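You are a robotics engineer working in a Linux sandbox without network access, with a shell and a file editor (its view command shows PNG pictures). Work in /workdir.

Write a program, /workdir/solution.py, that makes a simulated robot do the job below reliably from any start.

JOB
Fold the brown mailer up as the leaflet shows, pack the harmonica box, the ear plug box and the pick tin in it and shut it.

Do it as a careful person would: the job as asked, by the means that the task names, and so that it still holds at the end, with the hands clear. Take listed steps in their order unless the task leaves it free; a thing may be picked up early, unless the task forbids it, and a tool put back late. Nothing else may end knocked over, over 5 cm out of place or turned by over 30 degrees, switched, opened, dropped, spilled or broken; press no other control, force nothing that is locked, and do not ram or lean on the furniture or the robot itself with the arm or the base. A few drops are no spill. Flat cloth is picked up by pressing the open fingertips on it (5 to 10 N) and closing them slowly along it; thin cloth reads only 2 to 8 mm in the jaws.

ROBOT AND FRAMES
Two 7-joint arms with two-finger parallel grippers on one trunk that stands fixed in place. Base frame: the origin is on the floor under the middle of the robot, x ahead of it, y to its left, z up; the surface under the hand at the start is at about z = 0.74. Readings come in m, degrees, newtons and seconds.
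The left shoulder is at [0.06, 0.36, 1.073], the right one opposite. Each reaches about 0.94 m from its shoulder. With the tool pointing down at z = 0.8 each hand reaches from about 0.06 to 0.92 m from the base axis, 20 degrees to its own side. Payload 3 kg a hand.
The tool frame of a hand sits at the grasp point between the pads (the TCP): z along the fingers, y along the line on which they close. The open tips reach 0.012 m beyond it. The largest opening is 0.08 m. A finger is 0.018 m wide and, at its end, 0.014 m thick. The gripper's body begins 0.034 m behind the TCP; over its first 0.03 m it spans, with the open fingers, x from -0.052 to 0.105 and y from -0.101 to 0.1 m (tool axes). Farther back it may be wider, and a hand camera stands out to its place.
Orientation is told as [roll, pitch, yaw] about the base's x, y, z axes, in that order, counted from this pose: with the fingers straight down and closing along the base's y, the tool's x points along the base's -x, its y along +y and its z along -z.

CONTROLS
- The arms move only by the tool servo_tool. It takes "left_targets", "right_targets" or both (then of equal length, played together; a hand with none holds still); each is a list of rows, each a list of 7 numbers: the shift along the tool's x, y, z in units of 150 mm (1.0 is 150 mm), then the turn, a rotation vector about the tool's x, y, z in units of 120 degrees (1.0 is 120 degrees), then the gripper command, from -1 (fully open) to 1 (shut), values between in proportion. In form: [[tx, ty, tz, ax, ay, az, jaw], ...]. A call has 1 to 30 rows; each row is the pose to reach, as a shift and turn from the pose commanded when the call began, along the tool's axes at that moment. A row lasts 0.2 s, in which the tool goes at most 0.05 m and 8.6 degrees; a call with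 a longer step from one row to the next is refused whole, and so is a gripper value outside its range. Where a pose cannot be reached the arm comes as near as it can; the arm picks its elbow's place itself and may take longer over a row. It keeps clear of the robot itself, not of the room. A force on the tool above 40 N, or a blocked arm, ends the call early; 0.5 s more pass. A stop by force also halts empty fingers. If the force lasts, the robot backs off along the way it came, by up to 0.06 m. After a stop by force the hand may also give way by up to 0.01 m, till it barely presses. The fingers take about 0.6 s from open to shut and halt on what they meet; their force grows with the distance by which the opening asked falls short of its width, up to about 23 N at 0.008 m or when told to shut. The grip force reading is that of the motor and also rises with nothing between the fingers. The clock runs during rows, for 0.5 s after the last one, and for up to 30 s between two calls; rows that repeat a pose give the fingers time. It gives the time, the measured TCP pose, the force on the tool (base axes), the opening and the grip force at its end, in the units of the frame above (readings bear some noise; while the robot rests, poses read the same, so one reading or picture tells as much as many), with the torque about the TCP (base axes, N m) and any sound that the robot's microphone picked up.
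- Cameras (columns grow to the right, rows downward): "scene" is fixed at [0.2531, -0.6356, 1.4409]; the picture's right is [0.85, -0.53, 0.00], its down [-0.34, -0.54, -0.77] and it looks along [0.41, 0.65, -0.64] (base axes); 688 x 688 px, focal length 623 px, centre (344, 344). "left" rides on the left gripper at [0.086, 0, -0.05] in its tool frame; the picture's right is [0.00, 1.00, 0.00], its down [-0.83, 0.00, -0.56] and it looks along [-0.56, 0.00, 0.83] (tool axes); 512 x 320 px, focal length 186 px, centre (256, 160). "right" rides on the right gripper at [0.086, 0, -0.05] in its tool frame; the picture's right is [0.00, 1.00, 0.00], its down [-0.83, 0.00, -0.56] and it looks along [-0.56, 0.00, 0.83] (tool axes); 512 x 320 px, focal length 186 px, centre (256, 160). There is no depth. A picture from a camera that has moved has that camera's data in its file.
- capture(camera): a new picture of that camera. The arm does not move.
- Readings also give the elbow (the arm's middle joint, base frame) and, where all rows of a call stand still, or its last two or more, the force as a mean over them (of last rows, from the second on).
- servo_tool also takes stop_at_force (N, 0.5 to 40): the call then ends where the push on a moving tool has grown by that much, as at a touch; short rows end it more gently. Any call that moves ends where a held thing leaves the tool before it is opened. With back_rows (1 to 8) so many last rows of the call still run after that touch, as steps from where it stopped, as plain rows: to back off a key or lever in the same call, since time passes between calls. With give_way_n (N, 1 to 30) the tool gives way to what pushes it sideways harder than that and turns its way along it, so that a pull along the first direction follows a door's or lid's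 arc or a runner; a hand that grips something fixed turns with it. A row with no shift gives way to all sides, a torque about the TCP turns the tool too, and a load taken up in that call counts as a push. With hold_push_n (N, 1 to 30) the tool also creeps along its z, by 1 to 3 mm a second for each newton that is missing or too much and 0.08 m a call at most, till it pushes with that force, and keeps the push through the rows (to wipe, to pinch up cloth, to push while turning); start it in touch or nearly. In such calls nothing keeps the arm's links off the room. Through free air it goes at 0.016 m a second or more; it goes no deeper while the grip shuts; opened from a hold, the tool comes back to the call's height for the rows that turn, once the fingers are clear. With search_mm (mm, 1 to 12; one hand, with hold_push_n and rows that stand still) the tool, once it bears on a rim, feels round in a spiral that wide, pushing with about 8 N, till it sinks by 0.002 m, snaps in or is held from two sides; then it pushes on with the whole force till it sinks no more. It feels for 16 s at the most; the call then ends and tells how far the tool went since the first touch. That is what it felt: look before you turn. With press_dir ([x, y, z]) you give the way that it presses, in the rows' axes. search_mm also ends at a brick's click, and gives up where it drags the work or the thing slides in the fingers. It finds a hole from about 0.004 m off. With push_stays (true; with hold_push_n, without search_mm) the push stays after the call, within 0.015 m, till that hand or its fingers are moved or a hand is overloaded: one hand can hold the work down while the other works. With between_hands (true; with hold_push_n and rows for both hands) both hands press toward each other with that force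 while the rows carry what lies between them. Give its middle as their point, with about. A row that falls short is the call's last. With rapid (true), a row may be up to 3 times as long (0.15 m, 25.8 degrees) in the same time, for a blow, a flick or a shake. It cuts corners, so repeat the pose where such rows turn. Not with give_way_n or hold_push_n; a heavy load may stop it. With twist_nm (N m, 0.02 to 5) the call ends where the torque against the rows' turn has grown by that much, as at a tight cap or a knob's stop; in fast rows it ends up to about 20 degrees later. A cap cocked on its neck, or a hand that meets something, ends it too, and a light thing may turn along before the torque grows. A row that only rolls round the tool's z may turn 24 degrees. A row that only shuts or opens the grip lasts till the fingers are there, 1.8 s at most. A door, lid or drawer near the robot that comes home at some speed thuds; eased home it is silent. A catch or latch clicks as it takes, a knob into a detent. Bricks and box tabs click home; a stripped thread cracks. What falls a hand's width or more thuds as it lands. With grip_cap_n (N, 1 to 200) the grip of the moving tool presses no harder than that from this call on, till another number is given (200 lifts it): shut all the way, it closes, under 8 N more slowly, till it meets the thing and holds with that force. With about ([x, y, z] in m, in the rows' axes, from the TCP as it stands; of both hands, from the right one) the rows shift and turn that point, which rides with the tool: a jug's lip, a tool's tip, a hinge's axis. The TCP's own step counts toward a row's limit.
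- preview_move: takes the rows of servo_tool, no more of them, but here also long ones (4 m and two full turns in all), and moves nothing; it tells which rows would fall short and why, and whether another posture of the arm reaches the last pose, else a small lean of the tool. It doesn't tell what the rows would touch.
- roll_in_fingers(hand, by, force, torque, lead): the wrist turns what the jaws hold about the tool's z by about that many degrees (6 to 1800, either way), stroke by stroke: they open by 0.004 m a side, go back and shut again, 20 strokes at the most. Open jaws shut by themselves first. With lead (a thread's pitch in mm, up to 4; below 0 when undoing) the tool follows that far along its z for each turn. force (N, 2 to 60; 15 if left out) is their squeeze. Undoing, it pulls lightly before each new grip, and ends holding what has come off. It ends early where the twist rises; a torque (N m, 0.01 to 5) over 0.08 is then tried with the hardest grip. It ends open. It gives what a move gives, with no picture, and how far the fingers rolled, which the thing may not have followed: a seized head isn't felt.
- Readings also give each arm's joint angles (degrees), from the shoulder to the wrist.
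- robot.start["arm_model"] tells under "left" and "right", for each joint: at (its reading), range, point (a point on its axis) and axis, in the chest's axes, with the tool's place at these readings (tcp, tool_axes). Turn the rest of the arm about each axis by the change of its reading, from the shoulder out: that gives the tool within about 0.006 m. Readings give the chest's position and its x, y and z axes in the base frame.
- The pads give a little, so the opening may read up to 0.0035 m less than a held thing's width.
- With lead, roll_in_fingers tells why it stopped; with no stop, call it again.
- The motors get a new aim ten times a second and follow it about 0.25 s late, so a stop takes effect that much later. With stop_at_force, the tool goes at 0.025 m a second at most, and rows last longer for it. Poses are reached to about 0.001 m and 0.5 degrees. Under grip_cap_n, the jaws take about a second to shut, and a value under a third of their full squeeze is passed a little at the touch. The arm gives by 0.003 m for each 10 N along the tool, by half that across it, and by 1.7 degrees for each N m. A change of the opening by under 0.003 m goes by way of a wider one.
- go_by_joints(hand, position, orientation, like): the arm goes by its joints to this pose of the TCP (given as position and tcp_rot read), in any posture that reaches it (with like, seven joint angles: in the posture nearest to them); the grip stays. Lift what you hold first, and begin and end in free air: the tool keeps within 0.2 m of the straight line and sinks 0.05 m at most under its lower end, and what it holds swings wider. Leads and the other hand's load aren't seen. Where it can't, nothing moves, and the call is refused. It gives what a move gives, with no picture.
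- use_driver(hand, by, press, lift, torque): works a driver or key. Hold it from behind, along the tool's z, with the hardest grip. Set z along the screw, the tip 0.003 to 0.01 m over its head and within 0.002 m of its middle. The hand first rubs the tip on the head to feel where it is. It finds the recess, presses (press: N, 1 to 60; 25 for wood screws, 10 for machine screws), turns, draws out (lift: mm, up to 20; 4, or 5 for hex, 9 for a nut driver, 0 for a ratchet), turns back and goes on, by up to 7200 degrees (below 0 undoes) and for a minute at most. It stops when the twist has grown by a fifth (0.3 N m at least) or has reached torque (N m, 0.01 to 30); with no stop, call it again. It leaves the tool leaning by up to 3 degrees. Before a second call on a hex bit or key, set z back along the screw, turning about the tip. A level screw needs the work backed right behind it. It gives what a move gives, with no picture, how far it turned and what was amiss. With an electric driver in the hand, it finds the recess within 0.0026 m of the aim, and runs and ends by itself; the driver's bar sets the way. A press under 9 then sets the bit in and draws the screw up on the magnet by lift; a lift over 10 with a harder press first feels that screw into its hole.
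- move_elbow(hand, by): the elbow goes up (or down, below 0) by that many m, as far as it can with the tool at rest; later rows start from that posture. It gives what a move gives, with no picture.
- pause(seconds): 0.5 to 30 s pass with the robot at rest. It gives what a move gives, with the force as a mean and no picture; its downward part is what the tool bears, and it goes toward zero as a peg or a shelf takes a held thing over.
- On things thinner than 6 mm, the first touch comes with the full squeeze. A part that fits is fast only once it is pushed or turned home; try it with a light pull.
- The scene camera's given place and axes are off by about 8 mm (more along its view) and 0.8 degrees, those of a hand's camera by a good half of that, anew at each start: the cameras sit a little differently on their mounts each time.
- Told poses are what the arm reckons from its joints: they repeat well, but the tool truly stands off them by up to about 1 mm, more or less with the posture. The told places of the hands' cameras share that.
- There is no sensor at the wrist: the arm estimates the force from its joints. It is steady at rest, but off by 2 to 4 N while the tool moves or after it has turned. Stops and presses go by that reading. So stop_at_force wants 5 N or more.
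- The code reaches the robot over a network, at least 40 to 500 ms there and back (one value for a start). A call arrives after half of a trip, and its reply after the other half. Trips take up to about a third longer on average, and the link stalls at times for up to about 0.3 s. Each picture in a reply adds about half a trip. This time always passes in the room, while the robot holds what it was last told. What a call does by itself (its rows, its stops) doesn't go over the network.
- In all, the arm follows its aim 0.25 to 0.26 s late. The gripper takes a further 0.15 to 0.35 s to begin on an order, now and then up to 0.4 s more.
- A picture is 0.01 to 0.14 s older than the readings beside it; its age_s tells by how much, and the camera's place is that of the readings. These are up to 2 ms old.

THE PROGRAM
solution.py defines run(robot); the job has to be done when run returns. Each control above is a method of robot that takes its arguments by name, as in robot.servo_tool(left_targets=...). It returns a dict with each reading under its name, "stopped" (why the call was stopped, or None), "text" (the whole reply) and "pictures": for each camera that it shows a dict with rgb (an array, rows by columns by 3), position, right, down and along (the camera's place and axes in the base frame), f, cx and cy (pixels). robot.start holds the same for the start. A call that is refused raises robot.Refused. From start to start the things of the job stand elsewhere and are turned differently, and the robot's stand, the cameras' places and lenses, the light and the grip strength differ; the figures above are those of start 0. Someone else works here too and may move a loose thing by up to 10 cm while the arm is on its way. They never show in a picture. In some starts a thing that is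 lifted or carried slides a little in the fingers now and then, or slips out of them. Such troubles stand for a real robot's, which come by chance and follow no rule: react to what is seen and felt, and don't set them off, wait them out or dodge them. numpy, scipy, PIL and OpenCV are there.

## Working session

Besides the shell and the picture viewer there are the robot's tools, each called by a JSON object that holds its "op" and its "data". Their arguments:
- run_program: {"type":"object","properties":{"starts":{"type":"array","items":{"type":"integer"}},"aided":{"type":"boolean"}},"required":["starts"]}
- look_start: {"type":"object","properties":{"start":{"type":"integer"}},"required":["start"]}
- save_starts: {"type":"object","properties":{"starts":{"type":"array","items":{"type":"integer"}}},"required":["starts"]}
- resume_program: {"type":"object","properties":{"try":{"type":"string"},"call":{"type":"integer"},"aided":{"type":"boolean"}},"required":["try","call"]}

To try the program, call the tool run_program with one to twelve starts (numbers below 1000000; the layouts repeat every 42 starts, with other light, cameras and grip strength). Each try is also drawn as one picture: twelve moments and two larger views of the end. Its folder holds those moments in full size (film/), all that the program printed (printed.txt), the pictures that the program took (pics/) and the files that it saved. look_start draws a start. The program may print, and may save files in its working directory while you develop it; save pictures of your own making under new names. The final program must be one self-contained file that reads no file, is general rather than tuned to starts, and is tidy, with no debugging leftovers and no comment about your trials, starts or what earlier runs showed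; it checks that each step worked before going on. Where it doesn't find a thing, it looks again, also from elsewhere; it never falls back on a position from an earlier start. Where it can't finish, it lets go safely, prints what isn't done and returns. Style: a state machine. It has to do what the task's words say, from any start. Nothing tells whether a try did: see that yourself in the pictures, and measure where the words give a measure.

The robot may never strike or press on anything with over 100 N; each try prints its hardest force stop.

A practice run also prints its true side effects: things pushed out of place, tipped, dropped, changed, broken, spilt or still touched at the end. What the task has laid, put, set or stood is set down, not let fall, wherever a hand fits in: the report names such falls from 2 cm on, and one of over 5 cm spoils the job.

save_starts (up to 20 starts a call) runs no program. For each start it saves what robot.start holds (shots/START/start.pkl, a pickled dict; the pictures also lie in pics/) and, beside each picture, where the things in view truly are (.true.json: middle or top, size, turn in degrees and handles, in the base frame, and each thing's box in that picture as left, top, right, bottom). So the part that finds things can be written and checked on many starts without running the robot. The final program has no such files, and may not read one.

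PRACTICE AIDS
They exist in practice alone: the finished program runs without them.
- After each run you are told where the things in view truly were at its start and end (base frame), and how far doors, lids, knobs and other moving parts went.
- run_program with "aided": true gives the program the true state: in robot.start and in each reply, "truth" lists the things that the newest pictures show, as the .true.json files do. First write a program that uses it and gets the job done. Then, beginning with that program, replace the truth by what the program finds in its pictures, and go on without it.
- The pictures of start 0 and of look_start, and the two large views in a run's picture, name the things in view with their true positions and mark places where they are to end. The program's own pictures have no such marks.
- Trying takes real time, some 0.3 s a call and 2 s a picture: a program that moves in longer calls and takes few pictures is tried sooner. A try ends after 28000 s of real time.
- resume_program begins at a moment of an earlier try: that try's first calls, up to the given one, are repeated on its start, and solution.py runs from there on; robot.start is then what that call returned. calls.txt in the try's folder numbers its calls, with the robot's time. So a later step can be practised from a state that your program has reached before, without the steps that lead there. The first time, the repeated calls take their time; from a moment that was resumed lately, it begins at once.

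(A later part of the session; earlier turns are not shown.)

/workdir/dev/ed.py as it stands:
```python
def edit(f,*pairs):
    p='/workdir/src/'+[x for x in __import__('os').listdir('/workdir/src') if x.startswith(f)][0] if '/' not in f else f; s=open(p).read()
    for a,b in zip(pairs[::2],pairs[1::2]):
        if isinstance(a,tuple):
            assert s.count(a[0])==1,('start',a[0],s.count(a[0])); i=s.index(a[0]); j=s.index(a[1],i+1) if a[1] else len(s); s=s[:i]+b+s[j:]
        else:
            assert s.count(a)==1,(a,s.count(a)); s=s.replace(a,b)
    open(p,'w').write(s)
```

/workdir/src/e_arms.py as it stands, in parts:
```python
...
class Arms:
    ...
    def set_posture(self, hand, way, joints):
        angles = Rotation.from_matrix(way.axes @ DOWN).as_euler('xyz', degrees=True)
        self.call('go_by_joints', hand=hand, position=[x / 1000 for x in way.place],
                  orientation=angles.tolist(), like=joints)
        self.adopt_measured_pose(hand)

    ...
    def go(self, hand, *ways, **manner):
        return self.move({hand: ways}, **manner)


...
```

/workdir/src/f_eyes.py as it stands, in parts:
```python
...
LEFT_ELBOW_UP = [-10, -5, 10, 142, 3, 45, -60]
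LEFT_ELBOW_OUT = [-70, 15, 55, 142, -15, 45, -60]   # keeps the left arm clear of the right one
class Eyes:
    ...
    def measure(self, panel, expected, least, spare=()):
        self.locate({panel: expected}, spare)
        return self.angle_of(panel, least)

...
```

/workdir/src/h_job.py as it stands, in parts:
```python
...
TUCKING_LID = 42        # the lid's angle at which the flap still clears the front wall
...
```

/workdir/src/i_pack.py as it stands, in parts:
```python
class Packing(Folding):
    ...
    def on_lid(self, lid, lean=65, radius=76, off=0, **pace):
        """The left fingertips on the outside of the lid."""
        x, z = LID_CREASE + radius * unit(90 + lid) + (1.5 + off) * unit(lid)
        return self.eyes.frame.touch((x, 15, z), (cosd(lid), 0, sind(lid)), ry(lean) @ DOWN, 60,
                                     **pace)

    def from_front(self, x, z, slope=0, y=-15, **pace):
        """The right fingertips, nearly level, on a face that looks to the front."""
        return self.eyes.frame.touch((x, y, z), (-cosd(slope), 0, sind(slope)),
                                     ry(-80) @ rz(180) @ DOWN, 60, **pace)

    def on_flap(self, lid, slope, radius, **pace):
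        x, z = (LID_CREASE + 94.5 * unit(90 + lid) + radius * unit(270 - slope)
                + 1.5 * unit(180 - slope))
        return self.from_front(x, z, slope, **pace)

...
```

```bash
cd /workdir && cat src/a_head.py src/e_arms.py src/f_eyes.py
```

```text
"""Fold the brown mailer, pack the three things in it and shut it.

Lengths are in mm and angles in degrees.  The mailer's own frame lies on the table under the
middle of its floor: X points to the lid, Y to the left.  A side is +1 (left) or -1 (right).
"""
import re
from collections import Counter, namedtuple
from contextlib import suppress
from functools import partial
from itertools import cycle

import cv2
import numpy as np
from scipy.linalg import block_diag
from scipy.optimize import least_squares
from scipy.spatial.transform import Rotation

TABLE = 740.0
HANDS = ('left', 'right')
LEFT, RIGHT = 1, -1
UP = (0, 0, 1)
DOWN = np.diag([-1.0, 1.0, -1.0])       # tool axes with the fingers straight down
TIP = np.array([0.0, 0.0, 12.0])        # middle of the fingertips in the tool frame


# ---------------------------------------------------------------- geometry

def sind(a):
    return np.sin(np.radians(a))


def cosd(a):
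    return np.cos(np.radians(a))


def unit(a):
    return np.array([cosd(a), sind(a)])


def wrap(a, middle=0.0, period=360.0):
    return (a - middle + period / 2) % period - period / 2 + middle


def turn_by(vector):
    return cv2.Rodrigues(np.radians(np.asarray(vector, float)))[0]


def turn_of(matrix):
    return Rotation.from_matrix(matrix).as_rotvec(degrees=True)


def rx(a):
    return turn_by((a, 0, 0))


def ry(a):
    return turn_by((0, a, 0))


def rz(a):
    return turn_by((0, 0, a))


def span(a, b, step):
    """Values from a to b, both included, at most step apart."""
    return np.linspace(a, b, 2 + int(abs(b - a) / step))


def corners(low, high):
    return np.array([(x, y, z) for x in (low[0], high[0]) for y in (low[1], high[1])
                     for z in (low[2], high[2])], float)


def hand_on(side):
    return 'left' if side == LEFT else 'right'


def hand_boxes(gap):
    """The hand as boxes (low and high corner) in its tool frame; the first four are fingers."""
    g = gap / 2
    return np.array([
        [(-9, g, -7), (9, g + 14, 12)], [(-9, -g - 14, -7), (9, -g, 12)],
        [(-11, g + 5, -36), (11, g + 26, -7)], [(-11, -g - 26, -36), (11, -g - 5, -7)],
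        [(-24, -103, -108), (24, 103, -34)],        # body
        [(-52, -16, -86), (-24, 16, -45)],          # block behind the body
        [(67, -14, -69), (105, 14, -31)],           # camera
        [(-22, -88, -140), (22, 0, -108)],          # handle on the last link
        [(-44, -44, -290), (44, 44, -108)]], float)  # last link

# ---------------------------------------------------------------- moving

class Trouble(Exception):
    """The job cannot go on."""


# A waypoint: place of the TCP, tool axes and jaw gap (None keeps them), then its pace: at most
# step mm and turn degrees a row, in at least so many rows.
Way = namedtuple('Way', 'place axes gap step turn rows', defaults=(None, None, None, 40, 8, 1))
RIGHT_SHOULDER, RIGHT_REACH = np.array([60.0, -360.0]), 785.0
MIDDLE_YAW = {'left': -65, 'right': 80}
POSE_NOISE = np.diag([0.55 ** 2] * 3 + [np.radians(0.15) ** 2] * 3)


def lean_and_yaw(hand, axes):
    """Tool axes as two angles of lean and a yaw within the range of that hand's wrist."""
    up = -axes[:, 2]
    hinge = np.cross((0, 0, 1), up)
    size = np.linalg.norm(hinge) + 1e-12
    lean = hinge / size * np.degrees(np.arctan2(size, up[2]))
    level = turn_by(-lean) @ axes @ DOWN
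    yaw = np.degrees(np.arctan2(level[1, 0], level[0, 0]))
    return np.array([lean[0], lean[1], wrap(yaw, MIDDLE_YAW[hand])])


def axes_between(hand, start, end, count):
    path = np.linspace(lean_and_yaw(hand, start), lean_and_yaw(hand, end), count + 1)
    return [turn_by((a, b, 0)) @ rz(yaw) @ DOWN for a, b, yaw in path]


class Arms:
    """Plays waypoints on the robot and keeps track of the poses that it was told."""

    def __init__(self, robot):
        self.robot, self.reading = robot, dict(robot.start)
        self.aim, self.aim_doubt, self.clicks = {}, {}, 0
        for hand in HANDS:
            self.aim[hand] = Way(gap=min(self.width(hand), 80))
            self.adopt_measured_pose(hand)

    def pose(self, hand):
        turn = Rotation.from_euler('xyz', self.reading[hand + '_tcp_rot'], degrees=True)
        return np.array(self.reading[hand + '_position']) * 1000, turn.as_matrix() @ DOWN

    def width(self, hand):
        return self.reading[hand + '_grip_width'] * 1000

    def lag(self, hand):
        """How far the hand has given way to what it touches."""
        return self.pose(hand)[0] - self.aim[hand].place

    def call(self, control, **arguments):
        try:
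            reply = getattr(self.robot, control)(**arguments)
        except self.robot.Refused as refusal:
            raise Trouble(f'the robot refused a move: {refusal}') from refusal
        self.reading.update(reply)
        self.clicks += 'heard: click' in reply['text']
        return reply

    def wait(self, seconds):
        self.call('pause', seconds=seconds)

    def limit_grip(self, hand, force):
        self.call('servo_tool', **{hand + '_targets': self.targets(hand, [self.aim[hand]])},
                  grip_cap_n=force)

    def view(self, hand):
        picture = self.call('capture', camera=hand)['pictures'][hand]
        return View(hand, picture, {h: (*self.pose(h), self.width(h)) for h in HANDS})

    def set_posture(self, hand, way, joints):
        angles = Rotation.from_matrix(way.axes @ DOWN).as_euler('xyz', degrees=True)
        self.call('go_by_joints', hand=hand, position=[x / 1000 for x in way.place],
                  orientation=angles.tolist(), like=joints)
        self.adopt_measured_pose(hand)

    def adopt_measured_pose(self, hand):
        self.aim[hand] = Way(*self.pose(hand), self.aim[hand].gap)
        self.aim_doubt[hand] = 2 * POSE_NOISE

    def advance_aim(self, hand, aim, free):
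        """Rows are relative, so the aim drifts; in free air the measured pose corrects it."""
        lever = np.eye(6)
        lever[:3, 3:] = np.cross(np.eye(3), self.aim[hand].place - aim.place)
        doubt = lever @ self.aim_doubt[hand] @ lever.T + 0.003 * POSE_NOISE
        self.aim[hand], self.aim_doubt[hand] = aim, doubt
        error = np.r_[self.lag(hand), np.radians(turn_of(self.pose(hand)[1] @ aim.axes.T))]
        if free and np.linalg.norm(error[:3]) > 2.5:
            self.adopt_measured_pose(hand)
        elif free:
            gain = doubt @ np.linalg.inv(doubt + POSE_NOISE)
            fix = gain @ error
            self.aim[hand] = Way(aim.place + fix[:3], turn_by(np.degrees(fix[3:])) @ aim.axes,
                                 aim.gap)
            self.aim_doubt[hand] = doubt - gain @ doubt

    def cut_into_rows(self, paths):
        rows, here = {hand: [] for hand in paths}, dict(self.aim)
        for ways in zip(*paths.values()):
            goals, count = {}, 1
            for hand, way in zip(paths, ways):
                goal = goals[hand] = Way(*(old if new is None else new
                                           for old, new in zip(here[hand][:3], way)))
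                turns = axes_between(hand, here[hand].axes, goal.axes, 4)
                angle = 4 * max(np.linalg.norm(turn_of(a.T @ b)) for a, b in zip(turns, turns[1:]))
                length = np.linalg.norm(goal.place - here[hand].place)
                count = max(count, way.rows, int(max(length / way.step, angle / way.turn) + 0.999))
            for hand, goal in goals.items():
                poses = zip(np.linspace(here[hand].place, goal.place, count + 1),
                            axes_between(hand, here[hand].axes, goal.axes, count))
                rows[hand] += [Way(place, axes, goal.gap) for place, axes in poses][1:]
                here[hand] = rows[hand][-1]
        return rows

    def targets(self, hand, rows):
        place, axes = self.aim[hand][:2]
        return [np.r_[(row.place - place) @ axes / 150, turn_of(axes.T @ row.axes) / 120,
                      1 - row.gap / 40].tolist() for row in rows]

    def rows_after_stop(self, rows, why):
        """What is left of a stopped move, led in by a slow return to where it broke off."""
        row = re.search(r'row (\d+)', why)
        done = max(0, int(row[1]) - 2) if row else 0
        rest = {hand: rows[hand][done:] if hand in rows else [self.aim[hand]] for hand in HANDS}
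        for hand in HANDS:
            self.adopt_measured_pose(hand)
        moved = [hand for hand in HANDS if hand in rows
                 or np.linalg.norm(rest[hand][0].place - self.aim[hand].place) > 1.5]
        lead = self.cut_into_rows({hand: [Way(*rest[hand][0][:3], 1.2, 1)] for hand in moved})
        count = max(map(len, rest.values()))
        return {hand: lead[hand] + (rest[hand] + rest[hand][-1:] * count)[1:count]
                for hand in moved}

    def accept_shortfall(self, hand, goal):
        self.adopt_measured_pose(hand)
        place, axes = self.pose(hand)
        if max(np.linalg.norm(goal.place - place) / 12,
               np.linalg.norm(turn_of(goal.axes @ axes.T)) / 4) > 1:
            raise Trouble('a pose is out of reach')

    def move(self, paths, free=False, insist=True):
        """Play the hands' waypoints together, and tell whether they got to the end.

        free: they end touching nothing.  insist: they are taken up again after a stop.
        """
        rows, stops = self.cut_into_rows(paths), 0
        while any(rows.values()):
            reply = self.call('servo_tool', **{hand + '_targets': self.targets(hand, part[:30])
                                               for hand, part in rows.items()})
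            if reply['stopped']:
                rows, stops = self.rows_after_stop(rows, reply['stopped']), stops + 1
                if not insist:
                    return False
                if stops > (2 if 'force' in reply['stopped'] else 5):
                    raise Trouble('a hand is blocked')
            else:
                for hand, part in rows.items():
                    if f'{hand} hand out of reach' in reply['text']:
                        self.accept_shortfall(hand, part[:30][-1])
                    else:
                        self.advance_aim(hand, part[:30][-1], free and len(part) <= 30)
                rows = {hand: part[30:] for hand, part in rows.items()}
        return True

    def go(self, hand, *ways, **manner):
        return self.move({hand: ways}, **manner)


def camera_at(eye, axes, **more):
    return Way(np.asarray(eye) - axes @ (86, 0, -50), axes, **more)


def from_side(side, lean, camera=-1):
    """Tool axes that lean out to a side and close along X; the camera is inside (+1) or outside."""
    return rx(-side * lean) @ rz(90 * side * camera) @ DOWN


class Frame:
    """The mailer's frame; it makes waypoints out of places and axes given in it."""

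    def __init__(self, x, y, yaw):
        self.pose = np.array([x, y, yaw])
        self.origin, self.turn = np.array([x, y, TABLE]), rz(yaw)

    def to_base(self, place):
        return self.origin + np.asarray(place) @ self.turn.T

    def way(self, place, axes, gap=None, point=TIP, **pace):
        """Bring that point of the tool to the place."""
        return Way(self.to_base(place - axes @ point), self.turn @ axes, gap, **pace)

    def touch(self, place, normal, axes, gap, **pace):
        """Bring the fingertips onto a face that runs through the place."""
        tips = corners((-8.7, -gap / 2 - 13.5, 0), (8.7, gap / 2 + 13.5, 0))
        return self.way(place - (tips @ axes.T @ normal).min() * np.asarray(normal), axes, gap,
                        **pace)


class FrontGrip:
    """A hand on the top edge of the front wall, y out from the middle and leaning to that side."""

    def __init__(self, hold, frame, angle):
        self.hold, self.frame, self.angle = hold, frame, angle
        self.hand, self.y, self.lean, self.height = hold

    def way(self, angle=None, gap=None, out=0, lift=0, rock=0, upright=False, **pace):
        """The wall at that angle, the floor lifted or rocked up about its back crease."""
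        angle = self.angle if angle is None else angle
        axes = ry((self.angle if upright else angle) - 90) @ from_side(np.sign(self.y), self.lean)
        x, z = (self.height + out) * unit(angle)
        place = (49, 0, 1.5) + ry(rock) @ (-98 - x, self.y, z + lift)
        return self.frame.way(place, ry(rock) @ axes, gap, **pace)

    def rolled(self, angle, pivot, **pace):
        """The floor rolled about a line on the table that runs along X at Y = pivot."""
        place, axes = self.way()[:2]
        hinge, roll = self.frame.to_base((0, pivot, 0)), turn_by(angle * self.frame.turn[:, 0])
        return Way(hinge + roll @ (place - hinge), roll @ axes, **pace)


# ---------------------------------------------------------------- keeping track

GOOD_FIT, FAIR_FIT, POOR_FIT = 0.44, 0.38, 0.3
RIGHT_REST = Way(np.array([450.0, -150.0, 1030.0]), rz(90) @ DOWN, 80)
ELBOW_IN = [-48, -45, 70, 139, 45, 68, -96]     # lets the right hand lean far out for folding
ELBOW_UP = [29, -15, 0, 142, 0, 53, -62]
LEFT_ELBOW_UP = [-10, -5, 10, 142, 3, 45, -60]
LEFT_ELBOW_OUT = [-70, 15, 55, 142, -15, 45, -60]   # keeps the left arm clear of the right one


class Eyes:
    """What is known of the mailer's place and folds, of the table and of the three things."""

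    def __init__(self, arms):
        self.arms = arms
        self.state = {**dict.fromkeys(POSE + NAMES[1:] + MOUNTS, 0.0), 'mount doubt': MOUNT_DOUBT}
        self.views, self.things = [], {}
        self.table_corner = self.leaflet = None

    @property
    def frame(self):
        return Frame(*(self.state[key] for key in POSE[:3]))

    def look(self, **ways):
        """Move these hands and take a picture with each."""
        self.arms.move({hand: [way] for hand, way in ways.items()}, free=True)
        return [self.arms.view(hand) for hand in ways]

    def fit_blank(self, views, poses):
        """The best fit of the flat blank near one of the poses, with its lid at either end."""
        return best_of([fit_mailer(views, {**self.state, **pose, 'yaw': wrap(pose['yaw'] + turn, 60)},
                                   {'x': 6, 'y': 6, 'yaw': 2.5})
                        for pose in poses for turn in (0, 180)])

    def survey(self):
        """Find the flat blank from high above, then calibrate both cameras on it."""
        views = [self.arms.view(hand) for hand in HANDS]
        slopes = yellow_slopes(views, self.state)
        fit = self.fit_blank(views, blank_candidates(slopes) + [self.state])
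        if fit.quality < POOR_FIT:
            return False
        pose = {key: fit.state[key] for key in POSE}
        middle = np.array([pose['x'], pose['y'], TABLE])
        views += self.look(left=camera_at(middle + (-20, 110, 190), ry(26) @ DOWN),
                           right=camera_at(middle + (-50, -220, 150), rz(90) @ DOWN))
        views += self.look(left=camera_at(middle + (90, 110, 200), ry(-10) @ rz(-179) @ DOWN))
        fit = self.fit_blank(views, [pose])
        if fit.quality < FAIR_FIT:
            return False
        self.state = fit.state
        for view in views[-2:]:
            self.state[view.hand + ' white'] = view.white_balance(self.state)
        self.table_corner = table_corner(slopes, self.state)
        self.leaflet = leaflet_corner(views[:2], self.state, self.table_corner)
        self.note_things(views[:2])
        return True

    def note_things(self, views):
        for view in views:
            for name in THINGS:
                pose = find_thing(view, self.state, name)
                if pose is not None:
                    self.things[name] = pose

    def search(self, expected, spreads):
        """The best fit around the last pose, from starts that lie farther and farther off."""
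        doubt = {name: 3 for name in ('front', 'back', 'lid', 'flap') if self.state[name]}
        doubt.update(dict.fromkeys(expected, 6), x=4, y=4, yaw=1.5)
        guess, chance = {**self.state, **expected}, np.random.default_rng(0)
        fits = [fit_mailer(self.views, guess, {**doubt, 'x': 1, 'y': 1, 'yaw': 0.8})]
        for spread in spreads:
            start = self.frame.pose + chance.uniform(-1, 1, 3) * (spread, spread, spread / 6)
            fits.append(fit_mailer(self.views, {**guess, **dict(zip(POSE, start))}, doubt))
            if best_of(fits).quality > GOOD_FIT:
                break
        return best_of(fits, head_start=15)

    def glance(self, expected, wanted=FAIR_FIT):
        """Whether the mailer is seen near its last place, with these folds about as expected."""
        self.views = [self.arms.view(hand) for hand in HANDS]
        fit = self.search(expected, np.linspace(0, 24, 7))
        if fit.quality > wanted:
            self.state = fit.state
        return fit.quality > wanted

    def locate(self, expected=(), spare=()):
        """Find the mailer.  If a glance does not show it, the spare hands rise to see more."""
        if self.glance(dict(expected)):
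            return
        for hand in spare:
            back = self.arms.aim[hand]
            self.views += self.look(**{hand: Way(back.place + (0, 0, 70))})
            self.arms.go(hand, back._replace(step=20), free=True)
        fit = self.search(dict(expected), np.linspace(0, 1, 120) ** 0.5 * 110)
        if fit.quality < POOR_FIT:
            raise Trouble('the mailer is not to be seen')
        self.state = fit.state

    def angle_of(self, panel, least):
        """The angle of a fold in the last pictures; it may have sprung back as far as least."""
        fits = [fit_mailer(self.views, {**self.state, panel: start}, {panel: 7})
                for start in span(self.state[panel], least, 20)]
        self.state[panel] = best_of(fits, head_start=4).state[panel]
        return self.state[panel]

    def measure(self, panel, expected, least, spare=()):
        self.locate({panel: expected}, spare)
        return self.angle_of(panel, least)

    def find(self, name):
        """Look for a thing on the table: first where it was last seen, then all over."""
        eyes = [(*(self.table_corner + offset), TABLE + 330)
                for offset in ((150, -620), (120, -400), (120, -780), (260, -480))]
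        if name in self.things:
            x, y, _ = self.things.pop(name)
            out = (min(x, self.leaflet[0] - 70), y - 90) - RIGHT_SHOULDER
            eyes.insert(0, (*(RIGHT_SHOULDER + out * min(1, 690 / np.linalg.norm(out))), TABLE + 230))
        for eye in eyes:
            self.note_things(self.look(right=camera_at(eye, rz(90) @ DOWN, gap=80)))
            if name in self.things:
                break
        return self.things.get(name)
```

```bash
cd /workdir && ls runs | tail -14 && for s in 132 133 140; do echo == $s; grep -n -i "pack the\|STATE" runs/058_start$s/log.txt | tail -14 | cut -c1-200; done
```

```text
057_start93
057_start98
058_start128
058_start129
058_start131
058_start132
058_start133
058_start138
058_start140
058_start146
058_start151
058_start156
058_start157
058_start158
== 132
220:-- 21 pack the ear plug box #208
236:-- 22 pack the pick tin #224
245:  AGAIN pack the pick tin False
246:-- 22 pack the pick tin #232
259:  AGAIN pack the pick tin False
260:-- 22 pack the pick tin #244
276:-- 23 pack the harmonica box #260
== 133
220:-- 21 pack the ear plug box #208
236:-- 22 pack the pick tin #224
243:  AGAIN pack the pick tin False
244:-- 22 pack the pick tin #230
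257:  AGAIN pack the pick tin False
258:-- 22 pack the pick tin #242
274:-- 23 pack the harmonica box #258
== 140
239:-- 21 pack the ear plug box #228
252:  AGAIN pack the ear plug box False
253:-- 21 pack the ear plug box #240
269:-- 22 pack the pick tin #256
285:-- 23 pack the harmonica box #272
```

```bash
cd /workdir && sed -n 236,262p runs/058_start132/log.txt | cut -c1-170; echo; sed -n 236,246p runs/058_start133/log.txt | cut -c1-170; echo; sed -n 239,256p runs/058_start140/log.txt | cut -c1-190
```

```text
-- 22 pack the pick tin #224
  22.1 #225 t=561 l50 R80 
  thing pick tin 605 -239 115 true 604 -243 748 113 0
  22.2 #227 t=564 l50 R73 
  22.3 #228 t=565 l50 R73 
  thing pick tin 607 -239 115 true 604 -243 748 113 0
  22.4 #230 t=566 l50 R73 
  thing pick tin None true 607 -189 748 105 0
  22.5 #232 t=568 l50 R73 
  AGAIN pack the pick tin False
-- 22 pack the pick tin #232
  22.6 #233 t=571 l50 R80 
  thing pick tin 608 -184 108 true 607 -189 748 105 0
  22.7 #235 t=574 l50 R73 
  22.8 #236 t=575 l50 R73 
  thing pick tin 610 -186 106 true 607 -189 748 105 0
  22.9 #238 t=577 l50 R73 
  thing pick tin 612 -185 108 true 607 -189 748 105 0
  22.10 #240 t=579 l50 R73 
  22.11 #241 t=581 l50 R60 
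  22.12 #242 t=585 l50 R60 
  22.13 #243 t=586 l50 R60 
  22.14 #244 t=589 l50 R80 
  AGAIN pack the pick tin False
-- 22 pack the pick tin #244
  22.15 #245 t=592 l50 R80 
  thing pick tin 515 -192 87 true 515 -196 748 88 0

-- 22 pack the pick tin #224
  22.1 #225 t=541 l50 R80 
  thing pick tin 673 -170 99 true 672 -170 748 -82 0
  22.2 #227 t=544 l50 R73 
  22.3 #228 t=545 l50 R73 
  thing pick tin 673 -150 99 true 669 -140 749 -83 0
  22.4 #230 t=547 l50 R73 
  AGAIN pack the pick tin False
-- 22 pack the pick tin #230
  22.5 #231 t=550 l50 R80 
  thing pick tin 667 -105 98 true 666 -108 748 -83 0

-- 21 pack the ear plug box #228
  21.1 #229 t=536 l50 R80 
  thing ear plug box 358 -155 109 true 358 -156 749 -72 0
  21.2 #231 t=538 l50 R80 
  21.3 #232 t=539 l50 R80 
  thing ear plug box 359 -154 110 true 358 -156 749 -72 0
  21.4 #234 t=540 l50 R80 
  thing ear plug box 359 -155 108 true 358 -156 749 -72 0
  21.5 #236 t=542 l50 R80 
  21.6 #237 t=544 l50 R66 
  21.7 #238 t=548 l50 R66 
  21.8 #239 t=549 l50 R66 
  21.9 #240 t=552 l50 R80 
  AGAIN pack the ear plug box False
-- 21 pack the ear plug box #240
  21.10 #241 t=553 l50 R80 
  thing ear plug box 375 -20 136 true 376 -21 749 -45 0
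  21.11 #243 t=557 l50 R72 
```

```bash
cd /workdir && cat dev/dbg.py | head -120; cat dev/build.sh
```

```text
# ======== development wrapper: logs only, the program itself never sees the truth
import pickle as _pk, builtins as _b, time as _time, sys as _sys, base64 as _b64
SHORT={'front':'FW','back':'BW','lid':'LID','flap':'TF'}; _LONG={'front':'front wall','back':'back wall','lid':'lid','flap':'tuck flap'}
for _h in HANDS:
    for _k,_s,_l in (('front ear','FE','front ear'),('back ear','BE','back ear'),('wing','W','lid wing'),('outer','O','outer wall'),('top','T','wall top'),('inner','I','inner wall')):
        SHORT[_h+' '+_k]=_h[0].upper()+_s; _LONG[_h+' '+_k]=_h+' '+_l
RESUME=None; ENTER=lambda i,blob,first:None; SHOT=lambda t:None; UNTIL=99
_lf=_sys.stdout if globals().get('SIM') else open('log.txt','w')
def log(*a): _b.print(*a,file=_lf,flush=True)
def print(*a): log(*a); globals().get('SIM') or _b.print(*a)
class _D: n=0; T={}; seen={}; k=0; i=0; pose=''; cpu=0; ST={}; rec=None if globals().get('SIM') else open('rec.pkl','wb')
def _f(v,d=0): return ' '.join(f'{x:.{d}f}' for x in v)
def _true():
    m=_D.T.get('brown mailer')
    if not m: return None
    s={k:_D.T['brown mailer '+l]['now'] for k,l in _LONG.items() if 'brown mailer '+l in _D.T}
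    return dict(s,x=m['centre'][0]*1000,y=m['centre'][1]*1000,yaw=wrap(m['yaw']+90,60),tilt=m['tilt'])
_call=Arms.call
def _dcall(self,control,**k):
    r=_call(self,control,**k); _D.n+=1; _D.T.update({t['name']:t for t in r.get('truth') or []})
    if _D.rec: _pk.dump((control,k,{a:b for a,b in r.items() if a!='pictures'}),_D.rec); _D.rec.flush()
    if control=='capture': return r
    _D.k+=1; R=self.reading; o=f"  {_D.i}.{_D.k} #{_D.n} t={R['t']:.0f}"
    for h in HANDS:
        F=R[h+'_wrist_force']; o+=f" {h[0].upper() if h+'_targets' in k else h[0]}{self.width(h):.0f}"+(f"[{_f(F)}]" if np.linalg.norm(F)>7 else '')
    t=_true()
    if t:
        ch={n:t[n] for n in SHORT if n in t and abs(t[n]-_D.seen.get(n,0))>2.5}; _D.seen.update(ch); o+=' '+' '.join(f'{SHORT[n]}={v:.0f}' for n,v in ch.items())
        p=_f([t[k] for k in POSE]); o+=' | '+p if p!=_D.pose else ''; _D.pose=p
    ex=[l[:150] for l in r['text'].split('\n') if l.startswith(('stopped','heard')) or 'out of reach' in l]
    con=[c for c in r.get('contacts','').replace(' box','').replace(' plug','').replace(' tin','').split() if not re.fullmatch(r'([A-Z]+|base)~([A-Z]+|base):\d+',c)]
    log(o,*['NOTE '+e.replace('out of reach, approached as far as the arm can','OOR').split('; the comm')[0].split('(the read')[0] for e in ex],*con); SHOT(f'{_D.i}.{_D.k}')
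    return r
Arms.call=_dcall
_vis=None if globals().get('SIM') else open('vis.pkl','wb')
def _case(kind,**k):
    if _vis:
        k['views']=[(v.n,v.hand,v.hands) for v in k['views']]; _pk.dump(dict(k,kind=kind,i=_D.i,n=_D.n,true=_true(),T=dict(_D.T)),_vis); _vis.flush()
_view=Arms.view
def _dview(self,hand): v=_view(self,hand); v.n=_D.n; return v
Arms.view=_dview
_srch=Eyes.search
def _dsrch(self,expected,spreads):
    t0=_time.process_time(); f=_srch(self,expected,spreads)
    t=_true(); _case('search',before=dict(self.state),expected=expected,spreads=spreads,views=self.views,after=dict(f.state),q=f.quality); e=t and [f.state[k]-t[k] for k in POSE[:3]]
    log(f"  loc #{_D.n} q={f.quality:.2f} v{len(self.views)} {_time.process_time()-t0:.1f}s moved {_f([f.state[k]-self.state[k] for k in POSE[:3]])}",*([f"err {_f(e,1)}"] if t else []))
    return f
Eyes.search=_dsrch
_ang=Eyes.angle_of
def _dang(self,panel,least):
    s0=dict(self.state); v=_ang(self,panel,least); t=_true() or {}
    log(f"  meas {SHORT[panel]}={v:.0f} true {t.get(panel,np.nan):.0f}"); _case('angle',panel=panel,least=least,views=self.views,before=s0,after=dict(self.state))
    return v
Eyes.angle_of=_dang
_ft=find_thing
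def find_thing(view,state,name,*a):
    p=_ft(view,state,name,*a); t=_D.T.get(name)
    if name in _D.name:
        log('  thing',name,'None' if p is None else _f(p),*(['true',_f(np.array(t['centre'])*1000),_f([t['yaw'],t.get('tilt',0)])] if t else [])); _case('thing',name=name,args=a,views=[view],after=dict(state),pose=p)
    return p
def _dump(job):
    e=job.eyes; g=job.grip
    return _pk.dumps(dict(i=_D.i,n=_D.n,aim={h:tuple(w) for h,w in job.arms.aim.items()},eyes={k:v for k,v in e.__dict__.items() if k not in('arms','views')},grip=g and (g.hold,g.frame.pose,g.angle),presser=job.presser,work_place=job.work_place))
_so=states_of
def states_of(job):
    S=_so(job); first=0; seen=set()
    if RESUME:
        d=_pk.loads(RESUME); first=d['i']; job.arms.aim={h:Way(*w) for h,w in d['aim'].items()}; job.eyes.__dict__.update(d['eyes']); job.presser=d['presser']; job.work_place=d['work_place']
        g=d['grip']; job.grip=g and FrontGrip(g[0],Frame(*g[1]),g[2])
    def wrapped(i,name,step):
        def f():
            if i<first and not seen: return True
            if i not in seen: _D.k=0
            _D.i,_D.name=i,name; ENTER(i,_dump(job),i not in seen); _D.ST.setdefault(i,_dump(job)); seen.add(i)
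            if _D.rec: _pk.dump(_D.ST,open('state.pkl','wb'))
            if i>UNTIL: return 'done'
            log('--',i,name,f'#{_D.n}'); r=step()
            if i==0: t=_true(); log('  survey',_f(job.eyes.frame.pose,1),t and 'true '+_f([t[k] for k in POSE[:3]],1),'corner',job.eyes.table_corner,{k[0]:_f(v) for k,v in job.eyes.things.items()})
            if isinstance(r,str) or not r: log('  AGAIN',name,r)
            return r
        return f
    return {name:(wrapped(i,name,step),n) for i,(name,(step,n)) in enumerate(S.items())}
_run=run
def run(robot):
    if _D.rec: _pk.dump(('start',{},{a:b for a,b in robot.start.items() if a!='pictures'}),_D.rec)
    _run(robot); t=_true()
    if t: log('END',' '.join(f'{SHORT[n]}={t[n]:.0f}' for n in SHORT if n in t))
cd /workdir; cat src/*.py > solution.py; [ "$1" = dbg ] && cat dev/dbg.py >> solution.py; [ -n "$2" ] && echo "$2" >> solution.py; python3 -m py_compile solution.py && wc -l solution.py; rm -rf __pycache__
```

```bash
cd /workdir && rm -rf src_058 && cp -r src src_058 && cat > /tmp/e.py <<'EOF'
from ed import edit
edit('h_', """        self.go('left', way)
        self.arms.set_posture('left', way, LEFT_ELBOW_OUT)""", """        self.go('left', way)
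        self.arms.set_posture('left', way, LEFT_ELBOW_UP)""")
edit('i_', "> TUCKING_LID - 12", "> TUCKING_LID / 2",
 '''        self.go('right', self.on_flap(TUCKING_LID, 88, 50, step=20),''',
 '''        self.go('left', self.on_lid(TUCKING_LID, step=6))
        self.go('right', self.from_front(-110, 150), self.on_flap(TUCKING_LID, 88, 50, step=20),''',
 "self.eyes.measure('flap', 103, 60) > 92", "self.eyes.measure('flap', 103, 60) > 86",
 "(job.tuck_flap, 1)", "(job.tuck_flap, 3)")
EOF
dev/py /tmp/e.py; cat src/b_blank.py src/c_vision.py
```

```text
# ---------------------------------------------------------------- the mailer

Panel = namedtuple('Panel', 'parent crease outline')


def both_halves(half):
    return half + [(x, -y) for x, y in half[::-1]]


def blank_panels():
    """The flat blank.  A panel folds up by a right-handed turn about its crease."""
    panels = {
        'floor': Panel(None, None, both_halves([(-49, 88.2), (49, 88.2)])),
        'front': Panel('floor', [(-49, -84.8), (-49, 84.8)], both_halves(
            [(-111.3, 3), (-116, 9.3), (-122.1, 11), (-122.1, 84.8), (-49, 84.8)])),
        'back': Panel('floor', [(49, 84.8), (49, -84.8)],
                      both_halves([(49, 84.8), (122.1, 84.8)])),
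        'lid': Panel('back', [(122.1, 77.2), (122.1, -77.2)],
                     both_halves([(122.1, 77.2), (216.6, 77.2)])),
        'flap': Panel('lid', [(216.6, 72), (216.6, -72)],
                      both_halves([(216.6, 72), (257, 72), (267, 70), (275, 65), (280, 57),
                                   (282, 47)]))}
    ear = [(52.5, 84.8), (52.5, 125), (56, 129), (104, 129), (118.4, 104), (119.5, 84.8)]
    left_side = {
        'front ear': ('front', 84.8, -119.5, -52.5, [(-x, y) for x, y in ear[::-1]]),
        'back ear': ('back', 84.8, 52.5, 119.5, ear),
        'wing': ('lid', 77.2, 126, 209, [(125.5, 77.2), (132, 100), (145.5, 121), (164.5, 140.3),
                                         (186.3, 140.3), (208.3, 77.2)]),
        'outer': ('floor', 88.2, -49, 49,
                  [(-50.5, 88.2), (-50.5, 161.3), (50.5, 161.3), (50.5, 88.2)]),
        'top': ('outer', 161.3, -46, 46, [(-46, 161.3), (-46, 168.1), (46, 168.1), (46, 161.3)]),
        'inner': ('top', 168.1, -46, 46,
                  [(-46, 168.1), (-43, 238.8), (-11, 238.8), (-9, 242), (9, 242), (11, 238.8),
                   (43, 238.8), (46, 168.1)])}
    for side in (LEFT, RIGHT):
        for name, (parent, y, x0, x1, outline) in left_side.items():
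            prefix = hand_on(side) + ' '
            panels[prefix + name] = Panel(parent if parent in panels else prefix + parent,
                                          [(x0, side * y), (x1, side * y)][::side],
                                          [(px, side * py) for px, py in outline][::side])
    return panels


PANELS = blank_panels()
NAMES = list(PANELS)
SLOTS = [[(x, side * y) for x, y in ((-11, 79.2), (11, 79.2), (11, 83.6), (-11, 83.6))][::side]
         for side in (LEFT, RIGHT)]
POSE = ['x', 'y', 'yaw', 'tilt']        # tilt: the floor rocks up about its front crease


class Blank:
    """Which panel covers each spot of the flat blank, and points along its cuts and creases."""
    SCALE, BORDER = 4, 300

    def __init__(self):
        self.map = np.full((2 * self.SCALE * self.BORDER,) * 2, 255, np.uint8)
        loops = [(i, panel.outline) for i, panel in enumerate(PANELS.values())]
        for label, loop in loops + [(255, slot) for slot in SLOTS]:
            cells = np.round((np.array(loop)[:, ::-1] + self.BORDER) * self.SCALE)
            cv2.fillPoly(self.map, [cells.astype(np.int32)], label)
        rows = []
        for i, loop in loops + [(0, slot) for slot in SLOTS]:
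            for a, b in zip(loop, loop[1:] + loop[:1]):
                for p, along in self.points_on(a, b):
                    if self.panel_at(p + 0.8 * np.array([-along[1], along[0]])) == 255:
                        rows += [(i, 0, *p, z, *along, 0) for z in (-1.5, 1.5)]
        for i, panel in list(enumerate(PANELS.values()))[1:]:
            for p, along in self.points_on(*panel.crease):
                rows += [(i, 1, *p, z, *along, 0) for z in (-1.5, 1.5)]
        rows = np.array(rows)
        self.panel, self.on_crease = rows[:, 0].astype(int), rows[:, 1] > 0
        self.points, self.along = rows[:, 2:5], rows[:, 5:]
        self.across = np.cross([0, 0, 1], self.along)

    @staticmethod
    def points_on(a, b, step=5.0):
        a, b = np.array(a, float), np.array(b, float)
        length = np.linalg.norm(b - a)
        count = int(round(length / step))
        return [(a + (b - a) * (k + 0.5) / count, (b - a) / length) for k in range(count)]

    def panel_at(self, p):
        cell = np.clip(np.round((p + self.BORDER) * self.SCALE), 0, len(self.map) - 1).astype(int)
        return self.map[cell[..., 0], cell[..., 1]]

    @staticmethod
    def frames(state):
        """Turn and shift of each panel, from the flat blank to the base frame."""
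        turns = [rz(state['yaw']) @ ry(-state['tilt'])]
        shifts = [(state['x'], state['y'], TABLE + 1.5) + 49 * (turns[0] - rz(state['yaw']))[:, 0]]
        for name in NAMES[1:]:
            parent = NAMES.index(PANELS[name].parent)
            a, b = (np.array([*end, 0.0]) for end in PANELS[name].crease)
            turns.append(turns[parent] @ turn_by(np.sign(b - a) * state[name]))
            shifts.append(shifts[parent] + (turns[parent] - turns[-1]) @ a)
        return np.array(turns), np.array(shifts)

    def edges(self, state):
        """The edge points and their directions in the base frame, and which of them are sharp."""
        turns, shifts = self.frames(state)
        fold = np.array([0.0] + [state[name] for name in NAMES[1:]])[self.panel]
        half = np.clip(fold, -130, 130) / 2 * self.on_crease
        depth = self.points[:, 2] / np.where(self.points[:, 2] * half > 0, cosd(half), 1)
        flat = self.points + self.across * (depth * sind(half))[:, None]
        flat[:, 2] = depth * cosd(half)
        return (np.einsum('nij,nj->ni', turns[self.panel], flat) + shifts[self.panel],
                np.einsum('nij,nj->ni', turns[self.panel], self.along),
                ~self.on_crease | (abs(fold) > 25))

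    def hides(self, state, eye, points):
        """Which of the points the card hides from the eye."""
        hidden = np.zeros(len(points), bool)
        for i, (turn, shift) in enumerate(zip(*self.frames(state))):
            e, p = (eye - shift) @ turn, (points - shift) @ turn
            behind = p[:, 2] * e[2] < 0
            p = p[behind]
            crossing = p + (e - p) * (p[:, 2] / (p[:, 2] - e[2]))[:, None]
            hidden[behind] |= self.panel_at(crossing[:, :2]) == i
        return hidden


BLANK = Blank()


# ---------------------------------------------------------------- seeing

MOUNT = {hand: [f'{hand} camera {k}' for k in ('x', 'y', 'z', 'rx', 'ry', 'rz')] for hand in HANDS}
MOUNTS = MOUNT['left'] + MOUNT['right']
MOUNT_DOUBT = np.diag(np.square((3.5, 3.5, 8, 0.4, 0.4, 0.4) * 2))
# Brightness, warmth and yellowness of a log colour, each scaled to the grain of a picture.
CHANNELS = np.float32([[15, 15, 15], [80, 0, -80], [-73, 140, -67]])
CARD_COLOUR = np.array([1.27, 1.0, 0.705])
Fit = namedtuple('Fit', 'merit quality state')


class View:
    """A picture from a hand camera, with the places of both hands at that moment."""

    def __init__(self, hand, picture, hands):
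        self.hand, self.hands = hand, hands
        self.rgb = np.asarray(picture['rgb'])
        self.eye = np.array(picture['position']) * 1000
        self.axes = np.array([picture[k] for k in ('right', 'down', 'along')]).T
        self.focal, self.middle = picture['f'], np.array([picture['cx'], picture['cy']]) - 0.5
        self.size = np.array(self.rgb.shape[1::-1])
        self.colour = cv2.GaussianBlur(self.rgb.astype(np.float32), (0, 0), 0.6) + 8

    def camera(self, state):
        """Place and axes, corrected by what is known of the camera's mount."""
        fix = np.array([state[k] for k in MOUNT[self.hand]])
        return self.eye + self.axes @ fix[:3], self.axes @ turn_by(fix[3:])

    def project(self, state, points):
        eye, axes = self.camera(state)
        p = (points - eye) @ axes
        return self.middle + self.focal * p[..., :2] / np.maximum(p[..., 2:], 1e-3)

    def shows(self, state, points):
        """Which of the points lie in the picture and not behind a hand."""
        eye, axes = self.camera(state)
        pixel = self.project(state, points)
        seen = ((pixel > 4) & (pixel < self.size - 5)).all(1) & ((points - eye) @ axes[:, 2] > 25)
        for hand, (tcp, tool, gap) in self.hands.items():
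            e, ray = (eye - tcp) @ tool, (points[seen] - eye) @ tool + 1e-9
            boxes = hand_boxes(gap)[:4 if hand == self.hand else None] + [[-3], [3]]
            reach = (boxes[:, :, None] - e) / ray
            enter, leave = reach.min(1).max(2), reach.max(1).min(2)
            seen[seen] = ~((enter < leave) & (enter < 1) & (leave > 0)).any(0)
        return seen

    def sample(self, image, state, points):
        """The values of an image of this view at those of the points that it shows."""
        column, row = np.round(self.project(state, points[self.shows(state, points)])).astype(int).T
        return image[row, column]

    def white_balance(self, state):
        """Gains that take out this camera's colour cast, judged by the flat blank."""
        middle = np.array([(x, y, 3) for x in range(-110, 260, 10) for y in range(-60, 61, 10)])
        points = middle @ rz(state['yaw']).T + (state['x'], state['y'], TABLE)
        card = np.median(self.sample(self.rgb, state, points), 0)
        return np.float32(CARD_COLOUR * card[1] / card)

    def coloured(self, state, hues):
        """Where the picture has a hue within that range."""
        balanced = (self.colour - 8) * state.get(self.hand + ' white', 1)
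        hue, saturation, _ = cv2.split(cv2.cvtColor(balanced, cv2.COLOR_RGB2HSV))
        mask = (wrap(hue, 120) > hues[0]) & (wrap(hue, 120) < hues[1]) & (saturation > 0.2)
        return cv2.morphologyEx(mask.astype(np.uint8), cv2.MORPH_CLOSE, np.ones((5, 5)))

    def steps_near(self, pixel, tangent, reach=30):
        """Sharp colour steps beside edge points: offsets in pixels, and strengths from 0 to 1."""
        normal = tangent[:, ::-1] * [-1, 1]
        offsets = np.arange(-reach - 2, reach + 3)
        grid = (pixel[:, None, None] + normal[:, None, None] * offsets[:, None, None]
                + tangent[:, None, None] * np.linspace(-3, 3, 5)[:, None]).astype(np.float32)
        patch = cv2.remap(self.colour, grid.reshape(len(pixel), -1, 2), None, cv2.INTER_LINEAR,
                          borderMode=cv2.BORDER_REPLICATE).reshape(*grid.shape[:3], 3)
        line = patch.mean(2)
        level = cv2.blur(line, (7, 1))[:, 1:-1]
        across = np.linalg.norm(((line[:, 2:] - line[:, :-2]) / level) @ CHANNELS.T, axis=2)
        along = np.linalg.norm(((patch[:, 1:-1, -1] - patch[:, 1:-1, 0]) / level) @ CHANNELS.T,
                               axis=2) / 3
        before, here, after = across[:, :-2], across[:, 1:-1], across[:, 2:]
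        floor = cv2.erode(across, np.ones((1, 7))) + 0.7 * along
        height = np.maximum(across - floor, 0)[:, 1:-1] * ((here > before) & (here >= after))
        shift = 0.5 * (after - before) / np.maximum(2 * here - before - after, 1e-3)
        rival = 0.3 * cv2.dilate(height, np.ones((1, 9))) + 2.0
        strength = height ** 2 / (height ** 2 + rival ** 2)
        best = np.argsort(-strength, axis=1)[:, :10]
        return (np.take_along_axis(offsets[2:-2] + np.clip(shift, -0.5, 0.5), best, 1),
                np.take_along_axis(strength, best, 1))


def edge_evidence(views, state, keys):
    """For each edge point in view: how the keys move it, and the steps beside it."""
    points, along, sharp = BLANK.edges(state)
    nudged = [{**state, key: state[key] + 0.1} for key in keys]
    moved = [points if 'camera' in key else BLANK.edges(other)[0]
             for key, other in zip(keys, nudged)]
    parts = [(np.zeros((0, len(keys))), np.zeros((0, 10)), np.zeros((0, 10)))]
    for view in views:
        seen = sharp & view.shows(state, points)
        seen[seen] = ~BLANK.hides(state, view.camera(state)[0], points[seen])
        pixel = view.project(state, points)
        tangent = view.project(state, points + along) - pixel
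        length = np.linalg.norm(tangent, axis=1, keepdims=True)
        seen &= length[:, 0] > 0.2
        if seen.any():
            pixel, tangent = pixel[seen], tangent[seen] / length[seen]
            normal = tangent[:, ::-1] * [-1, 1]
            slope = [((view.project(other, p[seen]) - pixel) * normal).sum(1) / 0.1
                     for other, p in zip(nudged, moved)]
            parts.append((np.reshape(slope, (len(keys), len(pixel))).T,
                          *view.steps_near(pixel, tangent)))
    return [np.concatenate(part) for part in zip(*parts)]


def fit_mailer(views, guess, doubt):
    """Match the model's edges to the pictures.  doubt tells how far each value may be off.

    The cameras' mounts are refined along with them.
    """
    keys = list(doubt) + MOUNTS
    covariance = block_diag(np.diag(np.square(list(doubt.values()))), guess['mount doubt'])
    trust, prior = np.linalg.inv(covariance), np.array([guess[key] for key in keys])
    state, values = dict(guess), prior.copy()
    starts = np.random.default_rng(0).multivariate_normal(0 * prior, 1.5 * covariance, 12)
    starts[0] = 0
    for blur in (0.6, 0.2, 0.05):
        slope, offset, strength = edge_evidence(views, state, keys)
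        spread = (slope @ covariance * slope).sum(1)
        results = []
        for step in starts:
            for width in blur * 0.7 ** np.arange(10):
                variance = (0.6 + width ** 2 * spread)[:, None]
                near = strength * np.exp(-0.5 * (offset - (slope @ step)[:, None]) ** 2 / variance)
                weight = 0.15 * near / (near.sum(1, keepdims=True) + 0.25) / variance
                normal = (slope.T * weight.sum(1)) @ slope + trust
                step = np.linalg.solve(normal, slope.T @ (weight * offset).sum(1)
                                       + trust @ (prior - values))
            change = values + step - prior
            results.append((near.max(1, initial=0).sum() - change @ trust @ change, step, normal))
        _, step, normal = max(results, key=lambda result: result[0])
        values += step
        state.update(zip(keys, values))
        starts = starts[:4] * 0.4
    state['mount doubt'] = np.linalg.inv(normal)[len(doubt):, len(doubt):] + MOUNT_DOUBT / 300
    _, offset, strength = edge_evidence(views, state, [])
    backed = (strength * np.exp(-0.5 * (offset / 1.2) ** 2)).max(1, initial=0)
    return Fit((backed - 0.25).sum(), backed.sum() / (len(backed) + 20), state)


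def best_of(fits, head_start=0.0):
    """The best fit; the first one, which is the expected one, may be given a head start."""
    return max(fits, key=lambda fit: fit.merit + head_start * (fit is fits[0]))
```

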